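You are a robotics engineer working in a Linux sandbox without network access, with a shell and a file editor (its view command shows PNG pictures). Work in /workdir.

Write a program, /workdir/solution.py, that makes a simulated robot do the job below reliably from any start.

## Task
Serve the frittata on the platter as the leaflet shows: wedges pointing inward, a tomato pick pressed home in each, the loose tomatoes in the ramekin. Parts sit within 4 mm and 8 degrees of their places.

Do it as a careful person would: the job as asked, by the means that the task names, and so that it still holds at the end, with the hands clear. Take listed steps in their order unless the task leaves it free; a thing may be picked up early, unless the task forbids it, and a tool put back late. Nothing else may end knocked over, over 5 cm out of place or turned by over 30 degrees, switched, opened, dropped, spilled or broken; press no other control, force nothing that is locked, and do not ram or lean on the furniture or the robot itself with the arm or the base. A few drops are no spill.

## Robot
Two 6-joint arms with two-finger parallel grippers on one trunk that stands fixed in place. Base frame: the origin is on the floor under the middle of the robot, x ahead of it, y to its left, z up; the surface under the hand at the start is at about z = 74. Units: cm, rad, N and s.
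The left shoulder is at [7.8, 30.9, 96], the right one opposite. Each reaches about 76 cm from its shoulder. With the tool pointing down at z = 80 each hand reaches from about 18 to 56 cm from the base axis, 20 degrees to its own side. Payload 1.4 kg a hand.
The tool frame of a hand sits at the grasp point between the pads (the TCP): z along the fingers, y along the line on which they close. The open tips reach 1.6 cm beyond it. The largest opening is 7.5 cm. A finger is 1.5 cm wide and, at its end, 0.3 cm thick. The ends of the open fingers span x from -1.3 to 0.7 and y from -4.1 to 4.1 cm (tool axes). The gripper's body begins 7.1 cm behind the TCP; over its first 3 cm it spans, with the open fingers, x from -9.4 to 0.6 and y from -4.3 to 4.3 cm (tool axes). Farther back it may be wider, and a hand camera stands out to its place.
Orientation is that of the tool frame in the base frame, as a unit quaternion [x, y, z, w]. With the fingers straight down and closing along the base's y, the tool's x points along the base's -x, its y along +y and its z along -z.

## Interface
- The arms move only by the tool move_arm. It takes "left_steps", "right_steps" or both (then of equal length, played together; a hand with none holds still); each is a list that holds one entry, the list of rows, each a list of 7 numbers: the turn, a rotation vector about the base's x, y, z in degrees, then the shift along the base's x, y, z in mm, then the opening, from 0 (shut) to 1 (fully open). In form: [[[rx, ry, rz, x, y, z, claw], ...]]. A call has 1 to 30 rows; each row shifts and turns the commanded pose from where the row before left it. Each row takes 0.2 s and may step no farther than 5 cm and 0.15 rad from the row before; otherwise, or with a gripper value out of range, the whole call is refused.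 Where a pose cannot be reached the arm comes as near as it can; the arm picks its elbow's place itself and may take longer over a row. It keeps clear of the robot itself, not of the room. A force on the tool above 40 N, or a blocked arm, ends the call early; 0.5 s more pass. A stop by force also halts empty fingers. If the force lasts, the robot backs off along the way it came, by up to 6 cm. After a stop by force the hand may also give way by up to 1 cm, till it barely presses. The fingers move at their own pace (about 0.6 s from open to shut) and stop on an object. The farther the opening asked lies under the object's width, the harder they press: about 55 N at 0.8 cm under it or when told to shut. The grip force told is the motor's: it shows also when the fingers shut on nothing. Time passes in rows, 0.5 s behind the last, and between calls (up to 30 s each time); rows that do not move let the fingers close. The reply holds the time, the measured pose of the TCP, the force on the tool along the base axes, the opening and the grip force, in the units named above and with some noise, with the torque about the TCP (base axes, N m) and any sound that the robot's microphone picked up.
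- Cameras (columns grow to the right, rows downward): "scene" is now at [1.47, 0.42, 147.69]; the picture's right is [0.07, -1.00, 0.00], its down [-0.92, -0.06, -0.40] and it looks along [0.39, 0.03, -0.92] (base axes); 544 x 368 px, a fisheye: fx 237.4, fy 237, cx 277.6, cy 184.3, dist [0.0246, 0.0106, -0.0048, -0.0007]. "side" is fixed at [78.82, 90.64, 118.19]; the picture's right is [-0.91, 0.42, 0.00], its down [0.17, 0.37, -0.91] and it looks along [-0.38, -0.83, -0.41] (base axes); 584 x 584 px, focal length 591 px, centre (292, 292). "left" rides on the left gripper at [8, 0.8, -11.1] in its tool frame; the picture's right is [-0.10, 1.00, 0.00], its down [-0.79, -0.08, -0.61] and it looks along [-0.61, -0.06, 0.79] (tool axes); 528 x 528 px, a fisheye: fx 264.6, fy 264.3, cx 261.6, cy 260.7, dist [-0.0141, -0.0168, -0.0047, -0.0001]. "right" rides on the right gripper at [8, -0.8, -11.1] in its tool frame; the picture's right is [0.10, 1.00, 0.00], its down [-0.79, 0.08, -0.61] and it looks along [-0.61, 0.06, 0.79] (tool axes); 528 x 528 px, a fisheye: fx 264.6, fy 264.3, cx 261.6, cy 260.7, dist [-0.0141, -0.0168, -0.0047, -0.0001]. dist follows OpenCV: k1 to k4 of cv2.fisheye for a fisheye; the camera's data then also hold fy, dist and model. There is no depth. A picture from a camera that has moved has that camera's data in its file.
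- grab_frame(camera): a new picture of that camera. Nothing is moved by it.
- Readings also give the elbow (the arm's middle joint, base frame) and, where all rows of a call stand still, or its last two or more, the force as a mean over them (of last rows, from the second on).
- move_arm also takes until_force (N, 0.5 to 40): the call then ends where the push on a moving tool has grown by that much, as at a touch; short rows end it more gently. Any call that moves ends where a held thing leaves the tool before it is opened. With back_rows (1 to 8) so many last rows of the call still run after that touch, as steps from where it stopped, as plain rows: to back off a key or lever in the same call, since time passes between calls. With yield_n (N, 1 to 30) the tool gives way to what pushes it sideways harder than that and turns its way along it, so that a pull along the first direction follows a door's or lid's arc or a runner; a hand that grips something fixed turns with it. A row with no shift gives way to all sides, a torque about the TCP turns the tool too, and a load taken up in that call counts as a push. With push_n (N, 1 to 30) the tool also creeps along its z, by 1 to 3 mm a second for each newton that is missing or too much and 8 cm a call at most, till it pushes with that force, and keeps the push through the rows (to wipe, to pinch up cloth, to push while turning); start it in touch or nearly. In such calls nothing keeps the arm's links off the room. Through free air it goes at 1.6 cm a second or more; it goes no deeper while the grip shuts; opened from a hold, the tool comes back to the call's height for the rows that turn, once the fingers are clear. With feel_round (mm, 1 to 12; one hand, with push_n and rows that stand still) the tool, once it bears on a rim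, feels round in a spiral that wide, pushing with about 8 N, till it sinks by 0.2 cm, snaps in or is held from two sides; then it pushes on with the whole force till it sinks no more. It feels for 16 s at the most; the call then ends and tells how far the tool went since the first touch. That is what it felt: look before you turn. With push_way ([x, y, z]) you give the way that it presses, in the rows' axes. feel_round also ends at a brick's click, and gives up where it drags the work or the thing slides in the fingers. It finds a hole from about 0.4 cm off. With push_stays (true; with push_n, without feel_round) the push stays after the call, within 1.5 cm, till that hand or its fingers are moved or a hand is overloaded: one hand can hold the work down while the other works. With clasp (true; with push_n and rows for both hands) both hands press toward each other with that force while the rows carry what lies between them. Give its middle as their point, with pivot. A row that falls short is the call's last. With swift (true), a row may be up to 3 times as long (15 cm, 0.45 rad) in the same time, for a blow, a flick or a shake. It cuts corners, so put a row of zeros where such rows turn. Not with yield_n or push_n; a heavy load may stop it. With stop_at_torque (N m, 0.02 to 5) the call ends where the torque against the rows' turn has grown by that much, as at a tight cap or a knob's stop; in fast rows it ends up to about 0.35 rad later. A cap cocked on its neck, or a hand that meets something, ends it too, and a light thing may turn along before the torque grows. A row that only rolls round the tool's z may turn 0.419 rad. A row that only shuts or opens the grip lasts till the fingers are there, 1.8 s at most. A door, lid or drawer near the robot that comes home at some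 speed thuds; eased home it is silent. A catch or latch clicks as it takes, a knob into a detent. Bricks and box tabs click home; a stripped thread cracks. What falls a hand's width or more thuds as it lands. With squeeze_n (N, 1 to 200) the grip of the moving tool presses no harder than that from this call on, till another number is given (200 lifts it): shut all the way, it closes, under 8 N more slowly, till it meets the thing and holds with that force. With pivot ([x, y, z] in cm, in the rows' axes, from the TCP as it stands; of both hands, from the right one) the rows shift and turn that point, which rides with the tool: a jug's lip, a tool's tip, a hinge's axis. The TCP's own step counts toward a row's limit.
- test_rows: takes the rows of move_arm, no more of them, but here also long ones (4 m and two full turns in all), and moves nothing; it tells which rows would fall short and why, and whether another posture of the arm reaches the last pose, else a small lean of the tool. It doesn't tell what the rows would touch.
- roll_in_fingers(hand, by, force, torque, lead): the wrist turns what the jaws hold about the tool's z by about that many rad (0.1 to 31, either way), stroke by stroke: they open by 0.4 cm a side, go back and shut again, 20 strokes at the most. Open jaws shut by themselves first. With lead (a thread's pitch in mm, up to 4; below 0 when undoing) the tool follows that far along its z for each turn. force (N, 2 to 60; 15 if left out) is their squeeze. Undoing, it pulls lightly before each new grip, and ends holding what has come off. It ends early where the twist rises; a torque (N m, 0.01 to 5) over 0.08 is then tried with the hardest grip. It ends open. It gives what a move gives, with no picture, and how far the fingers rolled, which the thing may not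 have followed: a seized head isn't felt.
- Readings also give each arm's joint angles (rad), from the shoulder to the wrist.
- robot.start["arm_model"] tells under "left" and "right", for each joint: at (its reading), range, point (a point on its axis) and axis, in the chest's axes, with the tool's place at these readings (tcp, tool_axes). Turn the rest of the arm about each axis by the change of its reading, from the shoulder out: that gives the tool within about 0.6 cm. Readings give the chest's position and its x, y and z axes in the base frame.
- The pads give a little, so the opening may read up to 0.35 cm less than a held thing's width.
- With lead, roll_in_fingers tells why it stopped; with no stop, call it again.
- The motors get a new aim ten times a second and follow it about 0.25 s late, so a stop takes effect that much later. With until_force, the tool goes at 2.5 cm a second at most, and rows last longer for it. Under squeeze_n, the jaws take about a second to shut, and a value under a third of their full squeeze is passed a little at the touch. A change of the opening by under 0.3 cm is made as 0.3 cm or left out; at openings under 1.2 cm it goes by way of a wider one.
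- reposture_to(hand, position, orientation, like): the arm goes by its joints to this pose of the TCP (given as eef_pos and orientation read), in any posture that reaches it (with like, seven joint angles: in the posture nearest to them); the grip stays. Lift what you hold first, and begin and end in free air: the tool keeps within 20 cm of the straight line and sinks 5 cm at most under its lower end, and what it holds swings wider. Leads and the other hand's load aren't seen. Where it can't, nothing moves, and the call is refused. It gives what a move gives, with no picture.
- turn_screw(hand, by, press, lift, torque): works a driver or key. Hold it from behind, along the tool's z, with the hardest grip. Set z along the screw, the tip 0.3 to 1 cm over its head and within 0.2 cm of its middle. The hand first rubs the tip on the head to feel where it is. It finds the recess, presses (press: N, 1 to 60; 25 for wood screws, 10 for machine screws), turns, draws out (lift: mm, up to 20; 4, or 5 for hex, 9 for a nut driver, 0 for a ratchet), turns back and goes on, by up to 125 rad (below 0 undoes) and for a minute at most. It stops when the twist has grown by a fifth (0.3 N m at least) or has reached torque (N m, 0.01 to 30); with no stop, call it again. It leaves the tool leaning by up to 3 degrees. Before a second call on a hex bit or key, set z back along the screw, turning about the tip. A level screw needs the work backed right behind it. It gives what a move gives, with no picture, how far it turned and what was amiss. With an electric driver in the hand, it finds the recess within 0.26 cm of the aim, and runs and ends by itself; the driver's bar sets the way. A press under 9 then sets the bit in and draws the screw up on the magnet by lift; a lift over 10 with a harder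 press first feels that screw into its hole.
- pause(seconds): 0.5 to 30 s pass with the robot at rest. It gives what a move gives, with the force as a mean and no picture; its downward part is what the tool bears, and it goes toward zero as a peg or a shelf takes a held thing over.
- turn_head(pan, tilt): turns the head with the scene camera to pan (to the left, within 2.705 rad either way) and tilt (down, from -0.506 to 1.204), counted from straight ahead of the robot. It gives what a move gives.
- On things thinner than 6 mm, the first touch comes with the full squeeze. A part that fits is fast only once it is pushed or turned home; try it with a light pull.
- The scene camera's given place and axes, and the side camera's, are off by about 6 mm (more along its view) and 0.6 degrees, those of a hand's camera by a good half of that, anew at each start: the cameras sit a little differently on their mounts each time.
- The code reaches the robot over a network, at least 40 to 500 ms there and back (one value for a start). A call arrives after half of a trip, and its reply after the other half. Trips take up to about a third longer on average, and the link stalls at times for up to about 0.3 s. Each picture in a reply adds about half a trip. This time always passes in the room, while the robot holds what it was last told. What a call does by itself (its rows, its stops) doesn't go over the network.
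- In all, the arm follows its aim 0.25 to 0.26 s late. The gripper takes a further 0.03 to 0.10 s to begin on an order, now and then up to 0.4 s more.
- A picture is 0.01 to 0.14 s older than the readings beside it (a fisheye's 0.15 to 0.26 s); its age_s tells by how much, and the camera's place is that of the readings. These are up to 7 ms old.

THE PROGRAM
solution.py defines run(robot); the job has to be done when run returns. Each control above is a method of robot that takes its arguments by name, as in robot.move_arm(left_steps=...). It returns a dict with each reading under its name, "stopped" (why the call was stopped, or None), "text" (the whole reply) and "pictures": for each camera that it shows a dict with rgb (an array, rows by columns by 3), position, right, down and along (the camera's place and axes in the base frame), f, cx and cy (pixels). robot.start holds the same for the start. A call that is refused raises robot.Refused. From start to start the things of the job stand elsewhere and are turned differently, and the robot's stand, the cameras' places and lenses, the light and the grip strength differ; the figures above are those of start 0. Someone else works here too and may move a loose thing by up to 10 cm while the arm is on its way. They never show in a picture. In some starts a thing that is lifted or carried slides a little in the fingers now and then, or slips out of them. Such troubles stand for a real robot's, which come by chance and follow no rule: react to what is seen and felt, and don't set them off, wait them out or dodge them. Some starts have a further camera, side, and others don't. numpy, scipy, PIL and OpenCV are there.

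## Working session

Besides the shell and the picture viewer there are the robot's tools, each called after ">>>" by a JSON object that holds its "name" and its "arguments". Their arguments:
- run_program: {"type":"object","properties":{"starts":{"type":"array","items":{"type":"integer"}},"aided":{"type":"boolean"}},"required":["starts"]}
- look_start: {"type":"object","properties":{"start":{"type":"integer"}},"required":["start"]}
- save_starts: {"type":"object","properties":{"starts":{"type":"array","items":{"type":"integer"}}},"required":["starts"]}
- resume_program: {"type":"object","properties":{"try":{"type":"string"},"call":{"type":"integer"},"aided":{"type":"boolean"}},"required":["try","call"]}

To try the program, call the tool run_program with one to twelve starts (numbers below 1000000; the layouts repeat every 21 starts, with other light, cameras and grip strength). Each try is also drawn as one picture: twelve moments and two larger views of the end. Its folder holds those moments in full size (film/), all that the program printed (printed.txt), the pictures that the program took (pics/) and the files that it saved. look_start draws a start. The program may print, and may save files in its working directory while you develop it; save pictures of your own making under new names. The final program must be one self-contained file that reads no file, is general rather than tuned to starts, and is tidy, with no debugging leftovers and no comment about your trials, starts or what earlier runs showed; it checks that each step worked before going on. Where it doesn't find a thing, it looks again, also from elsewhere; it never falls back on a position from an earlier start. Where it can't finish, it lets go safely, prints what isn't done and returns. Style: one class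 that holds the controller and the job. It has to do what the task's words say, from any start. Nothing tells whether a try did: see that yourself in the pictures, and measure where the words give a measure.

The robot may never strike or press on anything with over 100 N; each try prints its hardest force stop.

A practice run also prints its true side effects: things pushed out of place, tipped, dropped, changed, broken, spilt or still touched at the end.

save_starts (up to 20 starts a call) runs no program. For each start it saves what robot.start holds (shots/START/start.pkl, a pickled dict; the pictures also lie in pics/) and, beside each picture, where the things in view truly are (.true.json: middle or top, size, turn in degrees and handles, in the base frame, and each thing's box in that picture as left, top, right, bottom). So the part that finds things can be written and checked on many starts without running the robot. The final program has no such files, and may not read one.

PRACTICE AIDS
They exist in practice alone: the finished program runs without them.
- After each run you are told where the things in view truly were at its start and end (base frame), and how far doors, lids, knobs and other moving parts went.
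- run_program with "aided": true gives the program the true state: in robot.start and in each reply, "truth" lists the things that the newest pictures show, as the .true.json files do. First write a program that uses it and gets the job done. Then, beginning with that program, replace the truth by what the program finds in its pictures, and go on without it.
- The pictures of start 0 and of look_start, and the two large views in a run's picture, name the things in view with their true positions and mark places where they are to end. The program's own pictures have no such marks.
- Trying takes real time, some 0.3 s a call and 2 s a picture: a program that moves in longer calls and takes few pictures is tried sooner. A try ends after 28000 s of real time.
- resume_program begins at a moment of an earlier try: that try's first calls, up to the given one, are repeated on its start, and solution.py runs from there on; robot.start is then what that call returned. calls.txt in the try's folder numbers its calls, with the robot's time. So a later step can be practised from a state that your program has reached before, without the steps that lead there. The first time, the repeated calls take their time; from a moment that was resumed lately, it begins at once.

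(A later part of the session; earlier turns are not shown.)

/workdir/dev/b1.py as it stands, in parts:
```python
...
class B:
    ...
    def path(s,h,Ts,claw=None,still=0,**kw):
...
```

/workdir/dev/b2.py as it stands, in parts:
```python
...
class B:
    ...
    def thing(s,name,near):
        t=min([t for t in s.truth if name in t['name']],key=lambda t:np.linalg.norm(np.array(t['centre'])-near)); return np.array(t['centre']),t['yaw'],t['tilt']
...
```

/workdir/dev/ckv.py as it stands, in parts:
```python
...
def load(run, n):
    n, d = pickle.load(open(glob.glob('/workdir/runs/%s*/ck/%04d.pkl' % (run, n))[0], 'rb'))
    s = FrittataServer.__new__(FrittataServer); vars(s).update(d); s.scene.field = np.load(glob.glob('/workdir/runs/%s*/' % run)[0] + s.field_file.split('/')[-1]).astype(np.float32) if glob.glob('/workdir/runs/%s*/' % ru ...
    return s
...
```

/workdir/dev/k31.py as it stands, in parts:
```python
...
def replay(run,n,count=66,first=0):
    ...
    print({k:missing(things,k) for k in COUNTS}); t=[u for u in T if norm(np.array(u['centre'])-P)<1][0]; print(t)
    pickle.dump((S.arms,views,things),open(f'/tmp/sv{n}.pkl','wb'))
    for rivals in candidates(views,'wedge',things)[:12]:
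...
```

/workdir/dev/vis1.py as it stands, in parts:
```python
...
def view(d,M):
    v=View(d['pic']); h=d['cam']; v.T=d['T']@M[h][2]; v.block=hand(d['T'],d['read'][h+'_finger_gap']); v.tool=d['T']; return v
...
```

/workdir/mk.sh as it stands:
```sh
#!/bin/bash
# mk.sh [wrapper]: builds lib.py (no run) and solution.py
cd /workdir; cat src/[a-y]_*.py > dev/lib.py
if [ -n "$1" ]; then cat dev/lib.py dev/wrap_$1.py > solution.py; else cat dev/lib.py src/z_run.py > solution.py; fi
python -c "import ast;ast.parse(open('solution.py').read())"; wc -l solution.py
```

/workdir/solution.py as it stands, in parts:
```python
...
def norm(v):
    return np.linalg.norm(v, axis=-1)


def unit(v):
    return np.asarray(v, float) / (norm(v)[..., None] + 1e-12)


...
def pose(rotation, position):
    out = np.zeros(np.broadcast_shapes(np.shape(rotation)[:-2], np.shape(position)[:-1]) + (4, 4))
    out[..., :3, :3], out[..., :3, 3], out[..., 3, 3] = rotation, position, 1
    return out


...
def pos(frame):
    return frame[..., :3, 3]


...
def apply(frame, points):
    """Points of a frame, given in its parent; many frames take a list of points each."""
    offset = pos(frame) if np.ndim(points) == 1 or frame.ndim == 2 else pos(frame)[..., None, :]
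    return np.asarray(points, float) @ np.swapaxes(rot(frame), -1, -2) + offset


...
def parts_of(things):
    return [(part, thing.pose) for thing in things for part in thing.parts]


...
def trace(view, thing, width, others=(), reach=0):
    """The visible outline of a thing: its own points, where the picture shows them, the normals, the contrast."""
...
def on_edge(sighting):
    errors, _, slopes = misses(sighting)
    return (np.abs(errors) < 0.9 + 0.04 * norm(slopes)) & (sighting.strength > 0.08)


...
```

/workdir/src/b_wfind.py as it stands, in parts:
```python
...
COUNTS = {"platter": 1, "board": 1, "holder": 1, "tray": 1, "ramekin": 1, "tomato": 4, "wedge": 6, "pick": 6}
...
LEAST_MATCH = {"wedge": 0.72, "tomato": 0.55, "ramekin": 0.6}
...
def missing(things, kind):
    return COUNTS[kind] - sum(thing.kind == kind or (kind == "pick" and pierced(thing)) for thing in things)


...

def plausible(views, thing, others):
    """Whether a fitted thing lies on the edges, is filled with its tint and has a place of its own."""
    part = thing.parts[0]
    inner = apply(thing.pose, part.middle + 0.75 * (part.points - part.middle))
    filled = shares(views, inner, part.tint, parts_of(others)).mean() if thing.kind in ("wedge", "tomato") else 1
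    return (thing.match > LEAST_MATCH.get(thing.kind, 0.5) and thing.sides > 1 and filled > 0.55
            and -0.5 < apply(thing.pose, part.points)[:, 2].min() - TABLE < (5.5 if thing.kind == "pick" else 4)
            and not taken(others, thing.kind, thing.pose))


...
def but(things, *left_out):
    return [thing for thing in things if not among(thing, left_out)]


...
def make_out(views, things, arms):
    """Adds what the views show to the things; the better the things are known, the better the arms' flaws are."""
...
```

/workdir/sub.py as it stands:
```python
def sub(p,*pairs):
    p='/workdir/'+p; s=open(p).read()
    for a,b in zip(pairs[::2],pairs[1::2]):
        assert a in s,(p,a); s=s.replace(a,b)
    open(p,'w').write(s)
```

```bash
cd /workdir; cat src/f_look.py; cat src/h_job.py
```

```text
    # ------------------------------------------------------------ looking

    def all(self, *kinds, home=None):
        return [thing for thing in self.scene.things if thing.kind in kinds and home in (None, thing.home)]

    def look(self, arm):
        view = make_view(self.robot.grab_frame(camera=arm.name)["pictures"][arm.name], arm, self.other(arm))
        arm.reading = view.reading
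        return view

    def survey(self):
        """Looks over the whole table, finds the things, maps all else and calibrates the arms."""
        views, things = [], self.scene.things
        for arm in self.arms:
            if things:
                self.park(arm)
            arm.claw = 1.0
            self.swing(arm, joint_angles(arm, HOME[arm.name]))
        for shift in (0, 3, -3)[:1 if things else 3]:
            for arm in self.arms:
                for q in survey_postures(arm, np.array([-abs(shift), shift, abs(shift)])):
                    self.swing(arm, q)
                    views.append(self.look(arm))
                self.swing(arm, joint_angles(arm, HOME[arm.name]))
                arm.table = table_colour([view for view in views if view.arm is arm])
            things[:] = still_there(views, things, self.arms)
            make_out(views, things, self.arms)
            if not any(missing(things, kind) for kind in COUNTS):
                break
        for arm in self.arms:
            arm.flaw_mean, arm.flaw_hold = arm.flaws, 1e6 * np.diag(FLAW_SPREAD ** -2)
        if not self.all("platter"):
            raise RuntimeError("the platter was not found")
        self.platter, self.lost = self.all("platter")[0], []
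        align_ribs(views, self.platter, but(things, self.platter))
        self.scene.field = distance_field(map_heights(views, things))
        return views

    def lose(self, thing):
        self.scene.things = but(self.scene.things, thing)
        self.lost.append(thing)

    def lose_load(self, arm):
        arm.load.pose = true_pose(arm) @ arm.held
        self.lost.append(arm.load)
        arm.load = None

    def seek(self, thing):
        """Looks for a lost thing around its last place, and then over the whole table."""
        point, views = np.r_[thing.pose[:2, 3], TABLE + 1], []
        arm = min(self.arms, key=lambda arm: norm(point - arm.base))
        area = (norm(MAP - point) < 25) & (self.scene.field[..., 0] > 0)
        wanted, arm.claw = {thing.kind, "pick" if pierced(thing) else thing.kind}, 1.0
        for count in range(5 if thing.kind != "platter" else 0):
            self.travel(arm, viewpoint(self.scene, arm, point, views, distances=(8, 12) if count < 3 else (14, 18)))
            views.append(self.look(arm))
            for found in find_things(views, self.scene.things, area) if count in (2, 4) else []:
                found.tries = thing.tries
                self.scene.things.append(found)
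                wanted.discard(found.kind)
            if not wanted:
                return
        self.survey()

    def move_platter(self, frame):
        for thing in [thing for thing in self.scene.things if rides(self.platter, thing)]:
            thing.pose = frame @ inverse(self.platter.pose) @ thing.pose
        self.platter.pose = frame

    def observe(self, arm, focus=(), loose=(), reach=30, felt=False):
        """Takes a picture where the hand is, and fits what it holds, the things in focus and the hand's own place to it."""
        view = self.look(arm)
        if arm.load:
            arm.load.pose = view.tool @ arm.held
        self.refit([view], focus, loose, [arm.load] if arm.load else [], reach, felt)
        arm.slack = view.slack
        if arm.load:
            self.refit_load(arm, view)
        return view

    def refit_load(self, arm, view):
        """Fits what the hand holds anew, since it may have slid in the fingers."""
        load = arm.load
        load.pose = view.tool @ arm.held
        pin_depth(tie(load, 0.08, 0.08, 0.15, 0.15), view)
        if load.kind == "pick":
            # Its outline tells too little of its lean toward the camera.
            load.hold[:3, :3] += np.outer(view.tool[:3, 1], view.tool[:3, 1]) / 0.004 ** 2
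        adjust([view], [load], (6, 3, 1.5), self.scene.things, reach=16)
        share = load.shown / len(outline(load.parts[0], UP * 99)[0])
        if share > 0.4 and load.match > 0.6:
            arm.held = inverse(view.tool) @ load.pose
            if share > 0.52 and load.kind != "ramekin":
                arm.midlines.append(off_midline(load, arm.held))
        arm.held = centred(arm, load, arm.held)
        load.pose = view.tool @ arm.held

    def refit(self, views, focus=(), loose=(), others=(), reach=30, felt=False):
        """Fits the things in focus anew, of which the loose ones may be a little off; those around them are landmarks.

        A thing in focus that is not found counts as lost, unless the fingers have just felt it.
        """
        things, leeway = self.scene.things, 0.03 * len(views) ** 2
        near = [thing for thing in things if among(thing, focus) or any(
            norm(pos(thing.pose) - pos(view.tool)) < 14 + 1.5 * thing.parts[0].size for view in views)]
        before = [thing.pose for thing in near]

        def tied(thing):
            hold_still(thing, among(thing, loose), leeway)
            return pin_depth(thing, views[0]) if felt and among(thing, focus) and held_by_sides(thing, views[0].tool) else thing

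        for thing in loose:
            adjust(views, [tied(thing)], (5, 2.5), [*others, *but(things, thing)], reach)
        adjust(views, [tied(thing) for thing in near], (4, 2, 1.2), [*others, *but(things, *near)],
               arms=[arm for arm in self.arms if any(view.arm is arm for view in views)])
        kept = focus if len(views) > 1 else loose
        if among(self.platter, kept):
            align_ribs(views, self.platter, [*others, *but(things, self.platter)])
        after, gone = [thing.pose for thing in near], [thing for thing in focus if vanished(thing, things) and not felt]
        for thing, frame in zip(near, before):
            thing.pose = frame
        for thing in gone:
            if reach < 30 or not among(thing, loose):
                return self.refit(views, focus, [*but(loose, thing), thing], others)
            self.lose(thing)
            raise RuntimeError("the %s is not where it was" % thing.kind)
        for thing, frame in sorted(zip(near, after), key=lambda pair: pair[0] is not self.platter):
            if among(thing, kept) and among(thing, focus) and clearly_seen(thing):
                if thing is self.platter:
                    self.move_platter(frame)
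                thing.pose = frame

    def inspect(self, arm, thing, count=2):
        """Looks down on a thing from several sides and fits it anew; on the platter also all that is served there."""
        views = []
        for _ in range(count):
            self.travel(arm, viewpoint(self.scene, arm, pos(thing.pose), views))
            views.append(self.look(arm))
        served = [self.platter, *self.all("ramekin", "wedge", home=True)]
        self.refit(views, [thing, *served] if rim_gap(thing, pos(self.platter.pose)) < 0 else [thing], [thing])
        if thing.kind in ("wedge", "ramekin") and thing.match < 0.78:
            # One end of it may have come to rest on something.
            tipped = thing.pose @ placed(about(1, deg([22, 10])), HEEL, HEEL) if thing.kind == "wedge" else [shifted(thing.pose, 0.4 * UP)]
            rival = fitted(views, thing.kind, tipped, but(self.scene.things, thing))
            if rival.match > thing.match + 0.1:
                thing.pose, thing.match = rival.pose, rival.match
        if not clearly_seen(thing):
            self.lose(thing)
            raise RuntimeError("the %s is not seen clearly" % thing.kind)
        thing.inspected = True

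    def sight_pick(self, arm):
        """Fits the pick in a hand to the pictures of both hands, at whatever angle it is."""
        views, rivals = [self.look(arm), self.look(self.other(arm))], []
        for angle in tip_angle(arm.held), *deg([25, 45, 65, 90, 115]):
            remount(views)
            pick = make_thing("pick", views[0].tool @ pose(about(1, angle - tip_angle(arm.held)) @ rot(arm.held), pos(arm.held)))
            adjust(views, [tie(pick, 0.3, 0.3, 0.3, 0.3)], (5, 3, 1.5, 1.2), reach=10, arms=self.arms)
            rivals.append(Record(score=pick.shown * pick.match, held=inverse(views[0].tool) @ pick.pose, slack=views[1].slack))
        best = max(rivals, key=lambda rival: rival.score)
        if best.score < 20:
            raise RuntimeError("the pick is not seen in the hand")
        arm.held, self.other(arm).slack = best.held, best.slack

    # ------------------------------------------------------------ the job

    def best_grasp(self, arms, things, places, limit):
        """A good grasp by one of the arms on one of the things, the first ones first; `places` tells where a thing is to go."""
        options = []
        for arm in arms:
            for thing in things:
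                grasp = plan_grasp(self.scene, arm, thing, places(arm, thing), limit)
                if grasp:
                    grasp.cost += 1.5 * thing.tries
                    options.append(grasp)
                    if grasp.cost < 1.5:
                        break
            if any(grasp.cost < 3 for grasp in options):
                break
        return min(options, key=lambda grasp: grasp.cost, default=None)

    def fetch(self, arms, kind, places):
        """Takes up a thing of this kind and returns the arm that holds it; where none can be taken as it lies, makes one handier."""
        things = sorted(self.all(kind, home=False), key=lambda thing: norm(pos(thing.pose) - pos(self.platter.pose)))
        things = self.strays(kind)[:1] or things
        grasp = self.best_grasp(arms, [thing for thing in things if not on_its_side(thing)], lambda arm, thing: places, 7)
        if grasp is None:
            self.make_handy(arms[0], things)
        return grasp.arm if grasp and self.take_up(grasp) else None

    def make_handy(self, user, things):
        """Moves one of the things to a free place near the arm that is to use it, or else gives one a push."""
        for wedge in filter(on_its_side, things):
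            self.find_hole(user, wedge)
        grasp = self.best_grasp([user, self.other(user)], things, lambda arm, thing: spare_places(self.scene, arm, user, thing), 20)
        for thing in things:
            if thing.kind in SHOVES and (grasp is None or grasp.cost > 14 + 3 * thing.tries):
                push = plan_shove(self.scene, user, thing)
                if push:
                    return self.shove(user, push)
        if grasp is None:
            self.lose(things[0])
            raise RuntimeError("no %s can be reached" % things[0].kind)
        if self.take_up(grasp):
            self.lay_aside(grasp.arm, user)

    def find_hole(self, arm, wedge):
        """Looks at both faces of a wedge on its side, and turns its model so that the face with the hole is its top."""
        flips, views = pose(about(0, FLIPS), np.zeros(3)), []
        for face in wedge.pose @ flips:
            self.travel(arm, viewpoint(self.scene, arm, apply(face, HOLE), (), unit(face[:3, 2] + 0.6 * UP), (4, 7)))
            views.append(self.look(arm))
        self.refit(views, [wedge], [wedge])
        evidence = [hole_evidence(views, face, but(self.scene.things, wedge)) for face in wedge.pose @ flips]
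        wedge.pose, wedge.hole_seen = wedge.pose @ flips[np.argmax(evidence)], np.ptp(evidence) > 0.2 and max(evidence) >= 0

    def clear(self, things):
        """Lays one of these things aside; tells whether there was any."""
        for thing in things:
            if thing.tries < 4:
                thing.tries += 1
                self.make_handy(self.left if thing.kind == "wedge" else self.right, [thing])
                return True
        return False

    def bring_platter(self, goal):
        """Takes one step toward having the platter at a place."""
        lane = np.linspace(pos(self.platter.pose), goal, 12)
        beside = [thing for thing in self.all(*ORDER) if not rides(self.platter, thing)]
        if not self.clear(thing for thing in beside if in_the_way(thing, lane)):
            self.slide_platter(goal)
            for thing in beside:
                if rim_gap(thing, lane) < 0.3:
                    self.lose(thing)

    def strays(self, *kinds):
        """The things of these kinds that lie on or against the platter, but not in their place."""
        return [thing for thing in self.all(*kinds, home=False) if rim_gap(thing, pos(self.platter.pose)) < 0.3]

    def serve(self, kind):
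        ahead, aside, _ = pos(self.platter.pose) - self.scene.lane[-1]
        if not -4 < ahead < 2.5 or abs(aside) > 3.5:
            self.bring_platter(self.scene.lane[-1])
        elif not self.clear(self.strays(*ORDER[ORDER.index(kind) + 1:])):
            getattr(self, "serve_" + kind)()

    def serve_ramekin(self):
        if self.fetch([self.right], "ramekin", ramekin_places(self.platter)):
            self.set_down(self.right, lambda: ramekin_places(self.platter), [self.platter])

    def serve_tomato(self):
        ramekin = self.all("ramekin", home=True)[0]
        if self.fetch([self.right], "tomato", None):
            self.set_down(self.right, lambda: tomato_places(self.right, self.platter, ramekin, self.all("tomato")), [ramekin])

    def serve_wedge(self):
        """Fills the slot in which a wedge lies amiss, or else the farthest empty one."""
        spots, strays = pos(slots(self.platter)), self.strays("wedge")[:1]
        costs = norm(spots - pos(strays[0].pose)) if strays else -norm(spots - self.left.base)
        for wedge in but(self.all("wedge"), *strays):
            costs[distance_to(wedge, spots) < 2.2] = np.inf
        if np.isinf(costs.min()):
            return self.make_handy(self.left, strays)
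        k = [costs.argmin()]
        arm = self.fetch(self.arms, "wedge", choice(slots(self.platter)[k]))
        if arm:
            wedge = arm.load
            self.set_down(arm, lambda: choice(shifted(slots(self.platter)[k], arm.amends[k])), [self.platter])
            # An arm tends to miss a slot by the same little way each time.
            lack = (pos(slots(self.platter)[k]) - pos(wedge.pose)) * [1, 1, 0]
            arm.amends[k] = np.clip(arm.amends[k] + 0.6 * lack, -0.3, 0.3) * (norm(lack) < 0.6)

    def bare_wedges(self):
        return [wedge for wedge in self.all("wedge", home=True) if not pierced(wedge)]

    def serve_pick(self):
        arm = self.right
        wedge = max(self.bare_wedges(), key=lambda wedge: norm(pos(wedge.pose) - arm.base))
        if self.fetch([arm], "pick", None):
            self.pivot(arm)
            self.pierce(arm, wedge)

    def take_stock(self):
        """Marks what is in its place."""
        for pick, wedge in itertools.product(self.all("pick"), self.all("wedge")):
            if norm(pos(pick.pose) - apply(wedge.pose, PICK_SEAT)) < 0.3:
                self.scene.things, wedge.parts = but(self.scene.things, pick), PIERCED_WEDGE
        for kind in ORDER:
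            for thing in self.all(kind):
                thing.home = in_place(self.scene.things, self.platter, thing)

    def search(self, kind):
        self.searches[kind] += 1
        self.survey()

    def check(self):
        self.inspect(self.right, self.platter, 3)
        self.checked = True

    def next_step(self):
        """The name of the first thing that is still to be done and has not failed too often, and the method for it."""
        self.take_stock()
        ready = {"ramekin": True, "tomato": self.all("ramekin", home=True), "wedge": True, "pick": self.bare_wedges()}
        for kind in ORDER:
            if ready[kind] and self.failures[kind] < PATIENCE:
                if self.all(kind, home=False):
                    return kind, lambda: self.serve(kind)
                if missing(self.scene.things, kind) and self.searches[kind] < 2:
                    return kind, lambda: self.search(kind)
        return (None, None) if self.checked or self.failures["check"] >= PATIENCE else ("check", self.check)

    def recover(self):
        """Frees the hands after a step went wrong, and looks for whatever got lost."""
        for arm in self.arms:
            if arm.load and (arm.gap < 0.4 * arm.grip or arm.squeeze < 0.5):
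                self.lose_load(arm)
            if not arm.load and arm.squeeze > 0.5:
                self.fingers(arm, max(arm.gap + 1.4, 3.6))
            if clearance(self.scene, arm, true_angles(arm)[None], arm.gap, load_points(arm))[0] < 1.5:
                self.rise(arm)
        for arm in self.arms:
            if arm.load:
                self.lay_aside(arm, arm)
        while self.lost:
            if missing(self.scene.things, self.lost[0].kind):
                self.seek(self.lost[0])
            del self.lost[:1]

    def step(self):
        """Does the next step; tells whether there was one."""
        name = "recovery"
        try:
            if self.failures[name] < PATIENCE and (self.troubled or self.lost):
                self.recover()
            self.troubled = False
            name, action = (None, None) if any(arm.load for arm in self.arms) else self.next_step()
            if name:
                self.checked = False
                action()
        except (RuntimeError, ValueError, self.robot.Refused) as trouble:
            print("trying again:", trouble)
            self.failures[name] += 1
            self.troubled = True
        return name is not None

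    def begin(self):
        self.survey()
        self.scene.lane = np.linspace(pos(self.platter.pose), workplace(self.scene, self.arms, self.platter), 12)

    def withdraw(self, arm):
        """Lowers and lets go of whatever the hand still holds, and takes the hand away."""
        try:
            if arm.load:
                height = apply(true_pose(arm), load_points(arm))[:, 2].min() - TABLE
                self.line(arm, shifted(true_pose(arm), -height * UP), touching=True)
                self.let_go(arm, arm.gap + 1.5)
            self.park(arm)
        except (RuntimeError, self.robot.Refused) as trouble:
            print("the %s hand is not clear: %s" % (arm.name, trouble))

    def report(self):
        served = Counter(thing.kind for thing in self.all(*ORDER, home=True))
        served["pick"] = sum(map(pierced, self.scene.things))
        undone = ["%s (%d of %d)" % (kind, COUNTS[kind] - served[kind], COUNTS[kind]) for kind in ORDER if served[kind] < COUNTS[kind]]
        print("not in place: " + ", ".join(undone) if undone else "the frittata is served")

    def do_job(self):
        try:
            self.begin()
            for _ in range(MOST_STEPS):
                if not self.step():
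                    break
        except (RuntimeError, self.robot.Refused) as trouble:
            print("giving up:", trouble)
        for arm in self.arms:
            self.withdraw(arm)
        self.report()
```

```bash
cd /workdir; cat runs/075_start208/printed.txt | tail -20; grep -n -i "stop\|force" runs/075_start208/calls.txt | head -20; head -5 runs/075_start208/calls.txt; wc -l runs/075_start208/calls.txt
```

```text
trying again: the hand is not on the rim
trying again: the ramekin is not where it was
trying again: stopped in row 3 (left hand): the force on the tool passed its limit at 40 N (the readings are from after the stop); the commanded pose is now the measured one
not in place: wedge (1 of 6), pick (1 of 6)
1 4.2 s move_arm
2 7.4 s move_arm
3 10.2 s move_arm
4 10.3 s grab_frame
5 15.3 s move_arm
953 runs/075_start208/calls.txt
```

```bash
cd /workdir; cp -r src src_bak16; cat > /tmp/e1.py <<'EOF'
from sub import sub
sub('src/b_wfind.py',
'''def plausible(views, thing, others):
''',
'''def match_from_above(views, thing, others):
    """The share of a thing's outline that lies on edges, where steep views count most; flat ones show it amid clutter."""
    shown, due = 0, 1e-6
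    for sighting in filter(None, (trace(view, thing, 1.2, parts_of(others)) for view in views)):
        weight = max(unit(pos(sighting.view.eye) - pos(thing.pose))[2], 0.05) ** 2
        shown, due = shown + weight * on_edge(sighting).sum(), due + weight * len(sighting.points)
    return shown / due


def plausible(views, thing, others):
''',
'''    return (thing.match > LEAST_MATCH.get(thing.kind, 0.5) and thing.sides > 1 and filled > 0.55
''',
'''    on_edges = thing.match > LEAST_MATCH.get(thing.kind, 0.5) or (thing.kind == "wedge" and match_from_above(views, thing, others) > 0.68)
    return (on_edges and thing.sides > 1 and filled > 0.55
''')
EOF
PYTHONPATH=. python /tmp/e1.py; ./mk.sh; grep -n "class Record" -A8 solution.py | head -20
cat > dev/k33.py <<'EOF'
from k31 import *
for n in map(int,sys.argv[1:]):
    S,views,T=replay('075',n,22); arms=S.arms
    things=[]; make_out(views,things,arms)
    out=[]
    for w in things:
        if w.kind=='wedge':
            c=apply(w.pose,w.parts[0].middle)
            d=min(norm(np.array(u['centre'])-pos(w.pose)) for u in T if 'wedge' in u['name'])
            out.append('%.2f/%.2f d%.2f z%.2f'%(w.match,match_from_above(views,w,but(things,w)),d,w.pose[2,2]))
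    print(n,{k:missing(things,k) for k in COUNTS if missing(things,k)},out,flush=True)
    pickle.dump((S.arms,views,things),open(f'/tmp/sv{n}.pkl','wb'))
EOF
cd dev; (OMP_NUM_THREADS=1 python k33.py 203 209 > /tmp/o1.txt 2>&1 &) ; OMP_NUM_THREADS=1 python k33.py 208 200 > /tmp/o2.txt 2>&1; sleep 5; cat /tmp/o1.txt /tmp/o2.txt
```

```text
2376 solution.py
203 {} ['0.85/0.93 d0.19 z1.00', '0.87/0.92 d0.24 z1.00', '0.94/0.98 d0.12 z1.00', '0.65/0.86 d0.13 z-0.01', '0.89/0.90 d0.23 z0.94', '0.89/0.92 d0.16 z0.93']
208 {} ['0.79/0.91 d0.55 z0.96', '0.86/0.91 d0.53 z1.00', '0.87/0.91 d0.47 z1.00', '0.87/0.88 d0.44 z1.00', '0.94/0.95 d0.60 z1.00', '0.88/0.91 d0.54 z1.00']
200 {} ['0.87/0.96 d0.11 z1.00', '0.88/0.89 d0.04 z1.00', '0.93/0.94 d0.06 z1.00', '0.90/0.87 d0.15 z1.00', '0.99/0.99 d0.10 z1.00', '0.88/0.87 d0.07 z1.00']
```

```bash
cd /workdir; cat src/g_handle.py; ls runs/075_start208 | head; ls runs/075_start208/film
```

```text
    # ------------------------------------------------------------ handling things

    def take_up(self, grasp):
        """Looks at the thing from above its grasp, goes down, grips it and lifts it; tells whether it did.

        A flat look tells too little of the distance, so for such a grasp the thing is inspected first and planned for anew.
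        """
        arm, thing, planned = grasp.arm, grasp.thing, grasp.thing.pose
        if not thing.inspected and unit(pos(backed(grasp.tool, HOVER) @ arm.seat) - pos(planned))[2] < 0.6:
            self.inspect(arm, thing)
            return False
        arm.claw, thing.tries = grasp.gap / FULL_GAP, thing.tries + 1
        self.hover(arm, grasp.tool)
        if thing.kind != "wedge":
            # Shutting the fingers sets the mark from which close_on counts.
            self.fingers(arm, 0)
            self.fingers(arm, grasp.gap)
        self.observe(arm, [thing], [] if thing.inspected else [thing])
        if has_shifted(thing, planned) or (thing.kind in ("tomato", "pick") and thing.match < 0.65):
            self.inspect(arm, thing)
            raise RuntimeError("the %s does not lie as its grasp was planned" % thing.kind)
        if not self.grip(grasp, shifted(grasp.tool, pos(thing.pose) - pos(planned))):
            self.fingers(arm, grasp.gap)
            self.rise(arm)
            self.lose(thing)
            raise RuntimeError("the grip on the %s failed" % thing.kind)
        if thing.kind == "ramekin":
            thing.pose = squared(thing, true_pose(arm))
        self.observe(arm, [thing], [thing], 12, felt=True)
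        arm.load, arm.held, arm.grip = thing, centred(arm, thing, inverse(true_pose(arm)) @ thing.pose), arm.gap
        self.scene.things, thing.origin, thing.home, thing.inspected = but(self.scene.things, thing), thing.pose, False, False
        self.rise(arm)
        return True

    def grip(self, grasp, tool):
        """Goes down to this pose, or onto the table if that is just below, and closes the fingers; tells whether they hold the thing."""
        arm, kind = grasp.arm, grasp.thing.kind
        self.descend(arm, tool)
        if hand_points(tool, grasp.gap)[:, 2].min() < TABLE + 0.2:
            self.line(arm, shifted(tool, -0.4 * UP), touching=True)
        if norm(pos(true_pose(arm)) - pos(tool)) > 0.7:
            return False
        margin = 0.2 + 0.2 * grasp.width
        if kind == "wedge":
            self.fingers(arm, 0, LIGHTLY)
        else:
            self.close_on(arm, grasp.width, margin)
        if arm.squeeze < 1.1 or abs(arm.gap - grasp.width) > margin:
            return False
        least = 0.9 * arm.gap - 0.15
        if kind in CARRYING_SQUEEZE:
            # Under a limit on the squeeze, the fingers keep up the grip even if the thing shifts in them.
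            self.fingers(arm, 0, CARRYING_SQUEEZE[kind])
        return arm.gap > least

    def choose_release(self, arm, places):
        arm.load.pose = true_pose(arm) @ arm.held
        release = plan_release(self.scene, arm, places())
        if release is None:
            raise RuntimeError("the %s cannot be set down as it is held" % arm.load.kind)
        return release

    def set_down(self, arm, places, focus=()):
        """Sets what the hand holds on the best of the places, which a function lists, and looks where it came to lie."""
        thing = arm.load
        for _ in range(3):
            release = self.choose_release(arm, places)
            if norm(twist_to(true_pose(arm), raised(arm, release.frame @ inverse(arm.held), HOVER)) * [6, 6, 6, 1, 1, 1]) < 2:
                break
            self.hover(arm, release.frame @ inverse(arm.held))
            self.observe(arm, focus)
        local = inverse(self.platter.pose) @ release.frame

        def goal(height):
            return raised(arm, self.platter.pose @ local @ inverse(arm.held), height)

        self.line(arm, goal(1.5))
        if focus:
            self.observe(arm, focus)
        self.settle(arm, goal(0.6), 0.15, pos(arm.held), 2)
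        self.line(arm, goal(-0.1), touching=True)
        self.settle(arm, goal(-0.1), 0.15, pos(arm.held), 3, touching=True)
        self.let_go(arm, release.gap)
        thing.pose = self.platter.pose @ local
        thing.pose = shifted(thing.pose, -fall(thing) * UP)
        if topples(thing):
            self.lose(thing)
        elif among(self.platter, focus):
            self.inspect(arm, thing)
        else:
            self.observe(arm, [*focus, thing], [thing], 12)

    def let_go(self, arm, gap):
        arm.load.pose = true_pose(arm) @ arm.held
        self.scene.things.append(arm.load)
        arm.load = None
        self.fingers(arm, gap)
        self.rise(arm)

    def lay_aside(self, arm, user):
        """Lays what the hand holds where it is handy for the arm that is to use it and no lost thing can be, or else where it was."""
        arm.load.pose, arm.load.tries = true_pose(arm) @ arm.held, arm.load.tries - 1
        spare = spare_places(self.scene, arm, user, arm.load, 30)
        for thing in self.lost:
            spare.costs += 200 * (norm(pos(spare.frames) - pos(thing.pose)) < thing.parts[0].size + 15)
        frames, costs = np.vstack([spare.frames, [arm.load.origin]]), np.r_[spare.costs, 150]
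        self.set_down(arm, lambda: choice(np.vstack([frames, shifted(frames, 0.5 * UP)]), np.r_[costs, costs + 10]))

    def shove(self, arm, push):
        thing = push.thing
        if not thing.inspected:
            return self.inspect(arm, thing)
        arm.claw, thing.tries = 0.0, thing.tries + 1
        self.hover(arm, push.start)
        self.observe(arm, [thing])
        self.descend(arm, push.start)
        self.line(arm, push.end, 0.4, touching=True)
        self.line(arm, shifted(true_pose(arm), 0.8 * unit(pos(push.start) - pos(push.end)) + 0.5 * UP), touching=True)
        self.rise(arm)
        thing.pose = push.after
        self.lose(thing)

    def slide_platter(self, goal):
        """Pinches the rim and draws the platter to a place."""
        way, planned = (goal - pos(self.platter.pose)) * [1, 1, 0], pos(self.platter.pose)
        pinches = [pinch for pinch in (plan_slide(self.scene, arm, self.platter, way) for arm in self.arms) if pinch]
        if not pinches:
            raise RuntimeError("the platter's rim cannot be reached")
        pinch = min(pinches, key=lambda pinch: pinch.cost)
        arm, pinch.arm.claw = pinch.arm, RIM_GAP / FULL_GAP
        self.hover(arm, pinch.tool)
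        self.observe(arm, [self.platter], [self.platter])
        if norm(pos(self.platter.pose) - planned) > 1:
            raise RuntimeError("the platter has shifted")
        self.descend(arm, shifted(pinch.tool, pos(self.platter.pose) - planned - 0.15 * UP))
        self.fingers(arm, 0, 30)
        start, frame, gone = true_pose(arm), self.platter.pose, 0.0
        try:
            for _ in range(int(norm(way) / 2.5) + 4):
                # Steps are added to the command, so that the soft joints keep the load that they have taken up.
                step = joint_angles(arm, shifted(start, min(gone + 2.5, norm(way)) * unit(way) - 0.2 * UP)) - true_angles(arm)
                if not 0.15 < arm.gap < 1.4 or not self.send([arm], [arm.command + np.outer(steady(10), step)]):
                    raise RuntimeError("the hand is not on the rim")
                gone = (apply(true_pose(arm), FINGERTIP) - apply(start, FINGERTIP)) @ unit(way)
                self.move_platter(shifted(frame, gone * unit(way)))
                if gone > norm(way) - 0.4:
                    break
        finally:
            self.relax([arm])
            self.fingers(arm, RIM_GAP)
            self.rise(arm)
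            self.observe(arm, [self.platter], [self.platter])

    def pivot(self, arm):
        """While one hand holds a pick lightly by its tomato, a fingertip of the other swings its stick downward."""
        helper = self.other(arm)
        tool, rotation = plan_pivot(self.scene, arm, helper)
        self.park(helper)
        self.travel(arm, joint_angles(arm, tool))

        def pegs(angles, backs):
            return joint_angles(helper, peg_poses(true_pose(arm), arm.held, rotation, angles, backs))

        helper.claw, aim = 0.0, TIP_ANGLE
        self.travel(helper, pegs(tip_angle(arm.held) + deg(30), 7)[0], meeting=True)
        self.sight_pick(arm)
        if tip_angle(arm.held) > MOST_TIP_ANGLE or norm(pos(arm.held) - PAD) > 0.85:
            raise RuntimeError("the pick cannot be turned as it is held")
        for _ in range(3):
            side = np.sign(tip_angle(arm.held) - TIP_ANGLE)
            first, last = tip_angle(arm.held) + side * deg(32), aim + side * deg(6)
            self.swing(helper, pegs(first, 2.5)[0])
            self.follow([helper], [np.vstack([pegs(first, [1.6, 0.8, 0.2]), pegs(first + eased(16) * (last - first), 0)])], touching=True)
            self.follow([helper], [pegs(last + side * deg(14), [0, 0, 1, 2.5, 4.5, 6, 7])], touching=True)
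            self.fingers(arm, 0, FIRMLY)
            self.sight_pick(arm)
            if abs(tip_angle(arm.held) - TIP_ANGLE) < deg(10):
                return self.park(helper)
            aim -= np.clip(tip_angle(arm.held) - TIP_ANGLE, -0.25, 0.25)
            self.fingers(arm, 0, GENTLY)
        raise RuntimeError("the pick does not turn in the fingers")

    def press_home(self, arm):
        """Pushes down at the tip of the held pick, harder and harder, until it is heard to snap in.

        The joints give way as far as the push loads them. The robot may stop the hand for that, but the push has acted by then.
        """
        rest, give = arm.command, jacobian(arm, arm.reading, apply(arm.held, PICK_TIP))[:3].T @ -UP / STIFFNESS
        for force in range(5, 36, 5):
            self.send([arm], [arm.command + np.outer([0.25, 0.5, 0.75, 1, 1, 1], rest + force * give - arm.command)])
            snapped = "snap" in self.reply["text"]
            if snapped or not arm.load:
                break
        self.relax([arm])
        if not snapped:
            raise RuntimeError("the pick did not go home")

    def enter_hole(self, arm, wedge):
        """Lowers the tip of the held pick into the hole.

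        Where it stalls, it is tried a little nearer and farther. The hole's funnel draws the wedge toward
        a tip that is off, which tells where to aim.
        """
        def goal(height):
            upright = turn_between(rot(true_pose(arm)) @ arm.held[:3, 2], UP) @ rot(true_pose(arm))
            return placed(upright, pos(arm.held), apply(wedge.pose, PICK_SEAT) + height * UP + aim + offset * polar(heading(upright[:, 2])))

        aim = np.zeros(3)
        for offset in (0, -0.2, 0.3, -0.5, 0.6, -0.2, 0.2):
            hole = apply(wedge.pose, HOLE)
            self.line(arm, goal(2.8), touching=True)
            self.observe(arm, [wedge], [wedge])
            aim = np.clip(aim + bool(offset) * (hole - apply(wedge.pose, HOLE)) * [1, 1, 0], -0.4, 0.4)
            self.settle(arm, goal(2.5), 0.1, apply(arm.held, PICK_TIP))
            self.line(arm, goal(0.7), 0.4, touching=True)
            if apply(true_pose(arm), pos(arm.held))[2] < apply(wedge.pose, PICK_SEAT)[2] + 1.3:
                return self.line(arm, goal(-0.1), touching=True)
            self.line(arm, shifted(true_pose(arm), 1.5 * UP), touching=True)
        raise RuntimeError("the pick missed the hole")

    def pierce(self, arm, wedge):
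        """Leads the held pick into the hole of a wedge and presses it home."""
        release = self.choose_release(arm, lambda: pick_places(wedge, arm.held))
        self.hover(arm, shifted(release.frame @ inverse(arm.held), 1.5 * UP))
        self.observe(arm, [wedge], [wedge])
        self.enter_hole(arm, wedge)
        self.press_home(arm)
        wedge.pose = shifted(wedge.pose, (apply(true_pose(arm), pos(arm.held)) - apply(wedge.pose, PICK_SEAT)) * [1, 1, 0])
        arm.load, wedge.parts, wedge.home, wedge.tries = None, PIERCED_WEDGE, False, 0
        self.true_up(arm, wedge)
        self.fingers(arm, release.gap)
        self.rise(arm)
        self.inspect(arm, wedge)

    def true_up(self, arm, wedge):
        """Piercing draws a wedge a little aside; the hand lifts it by its pick just clear of the floor and centres it in its slot."""
        self.observe(arm, [wedge], [wedge], 12, felt=True)
        held, lack = inverse(true_pose(arm)) @ wedge.pose, twist_to(wedge.pose, nearest_slot(self.platter, wedge)) * [0, 0, 1, 1, 1, 0]
        if norm(lack * [0, 0, 2, 1, 1, 0]) > 0.15:
            goal = shifted(nudged(wedge.pose, lack), 0.2 * UP) @ inverse(held)
            self.line(arm, goal, touching=True)
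            self.settle(arm, goal, 0.08, pos(held), touching=True)
            wedge.pose = nudged(wedge.pose, twist_to(wedge.pose, true_pose(arm) @ held) * [0, 0, 1, 1, 1, 0])
calls.txt
film
film.png
pics
printed.txt
solution.py
00_0s.png
01_60s.png
02_107s.png
03_221s.png
04_351s.png
05_569s.png
06_791s.png
07_1161s.png
08_1357s.png
09_1700s.png
10_1988s.png
11_2391s.png
```

```bash
cd /workdir; cat /tmp/o1.txt; python - <<'EOF'
import glob,json,os,numpy as np
calls=[l.split() for l in open('runs/075_start208/calls.txt')]
grabs=[(int(c[0]),float(c[1])) for c in calls if c[3]=='grab_frame']
fs=sorted((f for f in glob.glob('runs/075_start208/pics/*.json') if '/000_' not in f),key=lambda f:int(os.path.basename(f).split('_')[0]))
print(len(grabs),len(fs))
for (c,t),f in list(zip(grabs,fs))[60:260]:
    p=json.load(open(f))
    if 'left' in os.path.basename(f): print(c,t,os.path.basename(f)[:-5],np.round(p['position'],0),np.round(p['along'],1),end=' | ')
EOF
```

```text
203 {} ['0.85/0.93 d0.19 z1.00', '0.87/0.92 d0.24 z1.00', '0.94/0.98 d0.12 z1.00', '0.65/0.86 d0.13 z-0.01', '0.89/0.90 d0.23 z0.94', '0.89/0.92 d0.16 z0.93']
267 267
142 434.9 173_left [38. 25. 89.] [-0.1 -0.8 -0.6] | 150 448.6 181_left [38. 25. 85.] [-0.1 -0.8 -0.6] | 154 459.9 186_left [19. 63. 90.] [ 0.4 -0.6 -0.6] | 160 472.1 192_left [21. 62. 90.] [ 0.4 -0.6 -0.6] | 204 574.9 240_left [41. 13. 92.] [ 0.  -0.6 -0.8] | 223 616.2 260_left [30. 14. 92.] [-0.1 -0.5 -0.8] | 225 619.8 262_left [34. 14. 92.] [-0.  -0.6 -0.8] | 242 658.0 280_left [28. 15. 92.] [-0.  -0.6 -0.8] | 302 797.6 344_left [45.  6. 94.] [-0.3 -0.5 -0.8] | 304 801.5 346_left [34.  5. 93.] [ 0.2 -0.5 -0.9] | 306 805.5 348_left [40. 18. 91.] [-0.1 -0.8 -0.6] | 402 1017.8 448_left [30. 33. 87.] [ 0.6 -0.7 -0.4] | 411 1033.1 457_left [30.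 33. 82.] [ 0.6 -0.7 -0.4] | 415 1044.4 462_left [45.  7. 88.] [ 0.7 -0.5 -0.4] | 417 1047.4 464_left [44.  7. 85.] [ 0.7 -0.5 -0.4] | 423 1061.9 470_left [48.  3. 94.] [-0.1 -0.6 -0.8] | 425 1065.9 472_left [55. 10. 90.] [-0.6 -0.7 -0.4] | 429 1082.5 476_left [33. 45. 89.] [-0.5  0.6 -0.6] | 436 1092.9 483_left [33. 45. 85.] [-0.5  0.6 -0.6] | 441 1112.5 489_left [44.  2. 91.] [-0.1 -0.8 -0.6] | 443 1115.4 491_left [44.  3. 88.] [-0.1 -0.8 -0.6] | 450 1131.7 498_left [44. -4. 94.] [-0.4 -0.1 -0.9] | 452 1135.6 500_left [37.  4. 92.] [ 0.2 -0.6 -0.7] | 456 1152.0 504_left [47. 21. 92.] [-0.2  0.7 -0.7] | 463 1161.8 512_left [47. 21. 87.] [-0.2  0.7 -0.7] | 467 1172.5 516_left [46. 10. 92.] [ 0.7  0.3 -0.7] | 469 1175.5 518_left [45.  9. 88.] [ 0.6  0.3 -0.8] | 479 1199.6 528_left [52.  9. 89.] [ 0.3  0.5 -0.8] | 481 1204.3 530_left [45. 14. 92.] [ 0.6  0.1 -0.8] | 483 1209.0 532_left [45.  8. 89.] [ 0.6  0.3 -0.7] | 494 1233.7 544_left [43.  9. 90.] [ 0.7  0.3 -0.6] | 505 1254.5 555_left [43.  9. 86.] [ 0.7  0.3 -0.6] | 508 1260.3 558_left [44.  9. 87.] [ 0.7  0.3 -0.6] | 515 1276.5 565_left [48. 10. 94.] [ 0.2  0.4 -0.9] | 517 1280.5 567_left [43. 18. 90.] [ 0.8 -0.  -0.7] | 519 1287.3 570_left [38. 32. 92.] [-0.1  0.6 -0.8] | 526 1297.8 577_left [38. 32. 87.] [-0.1  0.6 -0.8] | 530 1309.3 581_left [25. -2. 93.] [ 0.6  0.2 -0.8] | 532 1312.4 583_left [26. -1. 90.] [ 0.6  0.2 -0.8] | 538 1324.2 589_left [33.  3. 93.] [ 0.5  0.3 -0.8] | 540 1327.3 591_left [26. -3. 92.] [ 0.7  0.3 -0.6] | 542 1334.0 593_left [59. 26. 92.] [ 0.2  0.7 -0.7] | 544 1338.4 595_left [54. 18. 88.] [ 0.6  0.7 -0.3] | 546 1344.0 597_left [49. 32. 88.] [ 0.9 -0.3 -0.4] | 557 1365.6 609_left [49. 32. 84.] [ 0.9 -0.3 -0.4] | 561 1376.3 613_left [44. 33. 88.] [-0.1 -0.9 -0.4] | 563 1379.4 615_left [45.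 32. 85.] [-0.1 -0.9 -0.4] | 569 1392.8 621_left [45. 15. 93.] [-0.4 -0.4 -0.8] | 571 1397.1 623_left [35. 19. 91.] [ 0.3 -0.7 -0.6] | 576 1411.2 628_left [ 27.  44. 102.] [ 0.7  0.1 -0.7] | 578 1416.3 630_left [29.  9. 90.] [ 1.  -0.1 -0.1] | 580 1422.2 632_left [ 39.   5. 102.] [ 0.2  0.2 -0.9] | 582 1426.1 634_left [ 35.  17. 101.] [ 0.2  0.1 -1. ] | 584 1431.3 637_left [47. 28. 94.] [ 0.8 -0.6 -0.3] | 586 1434.8 639_left [ 42.  41. 105.] [ 0.9 -0.1 -0.5] | 588 1438.3 641_left [40. 49. 98.] [ 0.7 -0.6 -0.4] | 590 1442.8 643_left [17. 48. 95.] [ 0.9 -0.2 -0.2] | 592 1449.6 645_left [38. 34. 92.] [ 0.3 -0.9 -0.2] | 594 1455.3 647_left [ 52.  41. 104.] [ 0.1 -0.2 -1. ] | 596 1460.3 649_left [ 46.   8. 105.] [ 0.1 -0.7 -0.7] | 624 1556.2 678_left [ 28.  44. 102.] [ 0.7  0.1 -0.7] | 626 1561.3 680_left [29.  9. 90.] [ 1.  -0.1 -0.1] | 628 1567.2 682_left [ 39.   6. 102.] [ 0.2  0.2 -1. ] | 630 1571.0 684_left [ 35.  17. 100.] [ 0.2  0.1 -1. ] | 632 1576.4 686_left [47. 28. 94.] [ 0.7 -0.6 -0.3] | 634 1579.9 688_left [ 42.  41. 105.] [ 0.9 -0.1 -0.5] | 636 1583.4 690_left [39. 49. 98.] [ 0.7 -0.6 -0.4] | 638 1588.0 693_left [17. 48. 96.] [ 0.9 -0.2 -0.2] | 640 1594.7 695_left [38. 34. 92.] [ 0.3 -0.9 -0.2] | 642 1600.3 697_left [ 52.  41. 104.] [ 0.2 -0.2 -1. ] | 644 1605.6 699_left [ 46.   8. 105.] [ 0.1 -0.7 -0.7] | 685 1733.3 741_left [ 36.   8. 100.] [ 0.1 -0.9 -0.4] | 692 1747.1 748_left [36.  9. 98.] [ 0.1 -0.9 -0.4] | 731 1842.5 788_left [ 36.   8. 101.] [ 0.1 -0.9 -0.4] | 738 1856.2 795_left [36.  8. 98.] [ 0.1 -0.9 -0.4] | 783 1966.3 841_left [ 36.   8. 102.] [ 0.1 -0.9 -0.4] | 790 1980.1 848_left [36.  9. 98.] [ 0.1 -0.9 -0.4] | 830 2075.9 889_left [ 36.   9. 101.] [ 0.1 -0.9 -0.4] | 837 2089.6 896_left [36.  9. 98.] [ 0.1 -0.9 -0.4] | 876 2188.5 936_left [35.  8.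 99.] [ 0.1 -0.9 -0.4] | 883 2202.3 943_left [36.  9. 97.] [ 0.1 -0.9 -0.4] | 920 2303.9 981_left [40. 10. 86.] [ 0.7 -0.6 -0.3] | 
```

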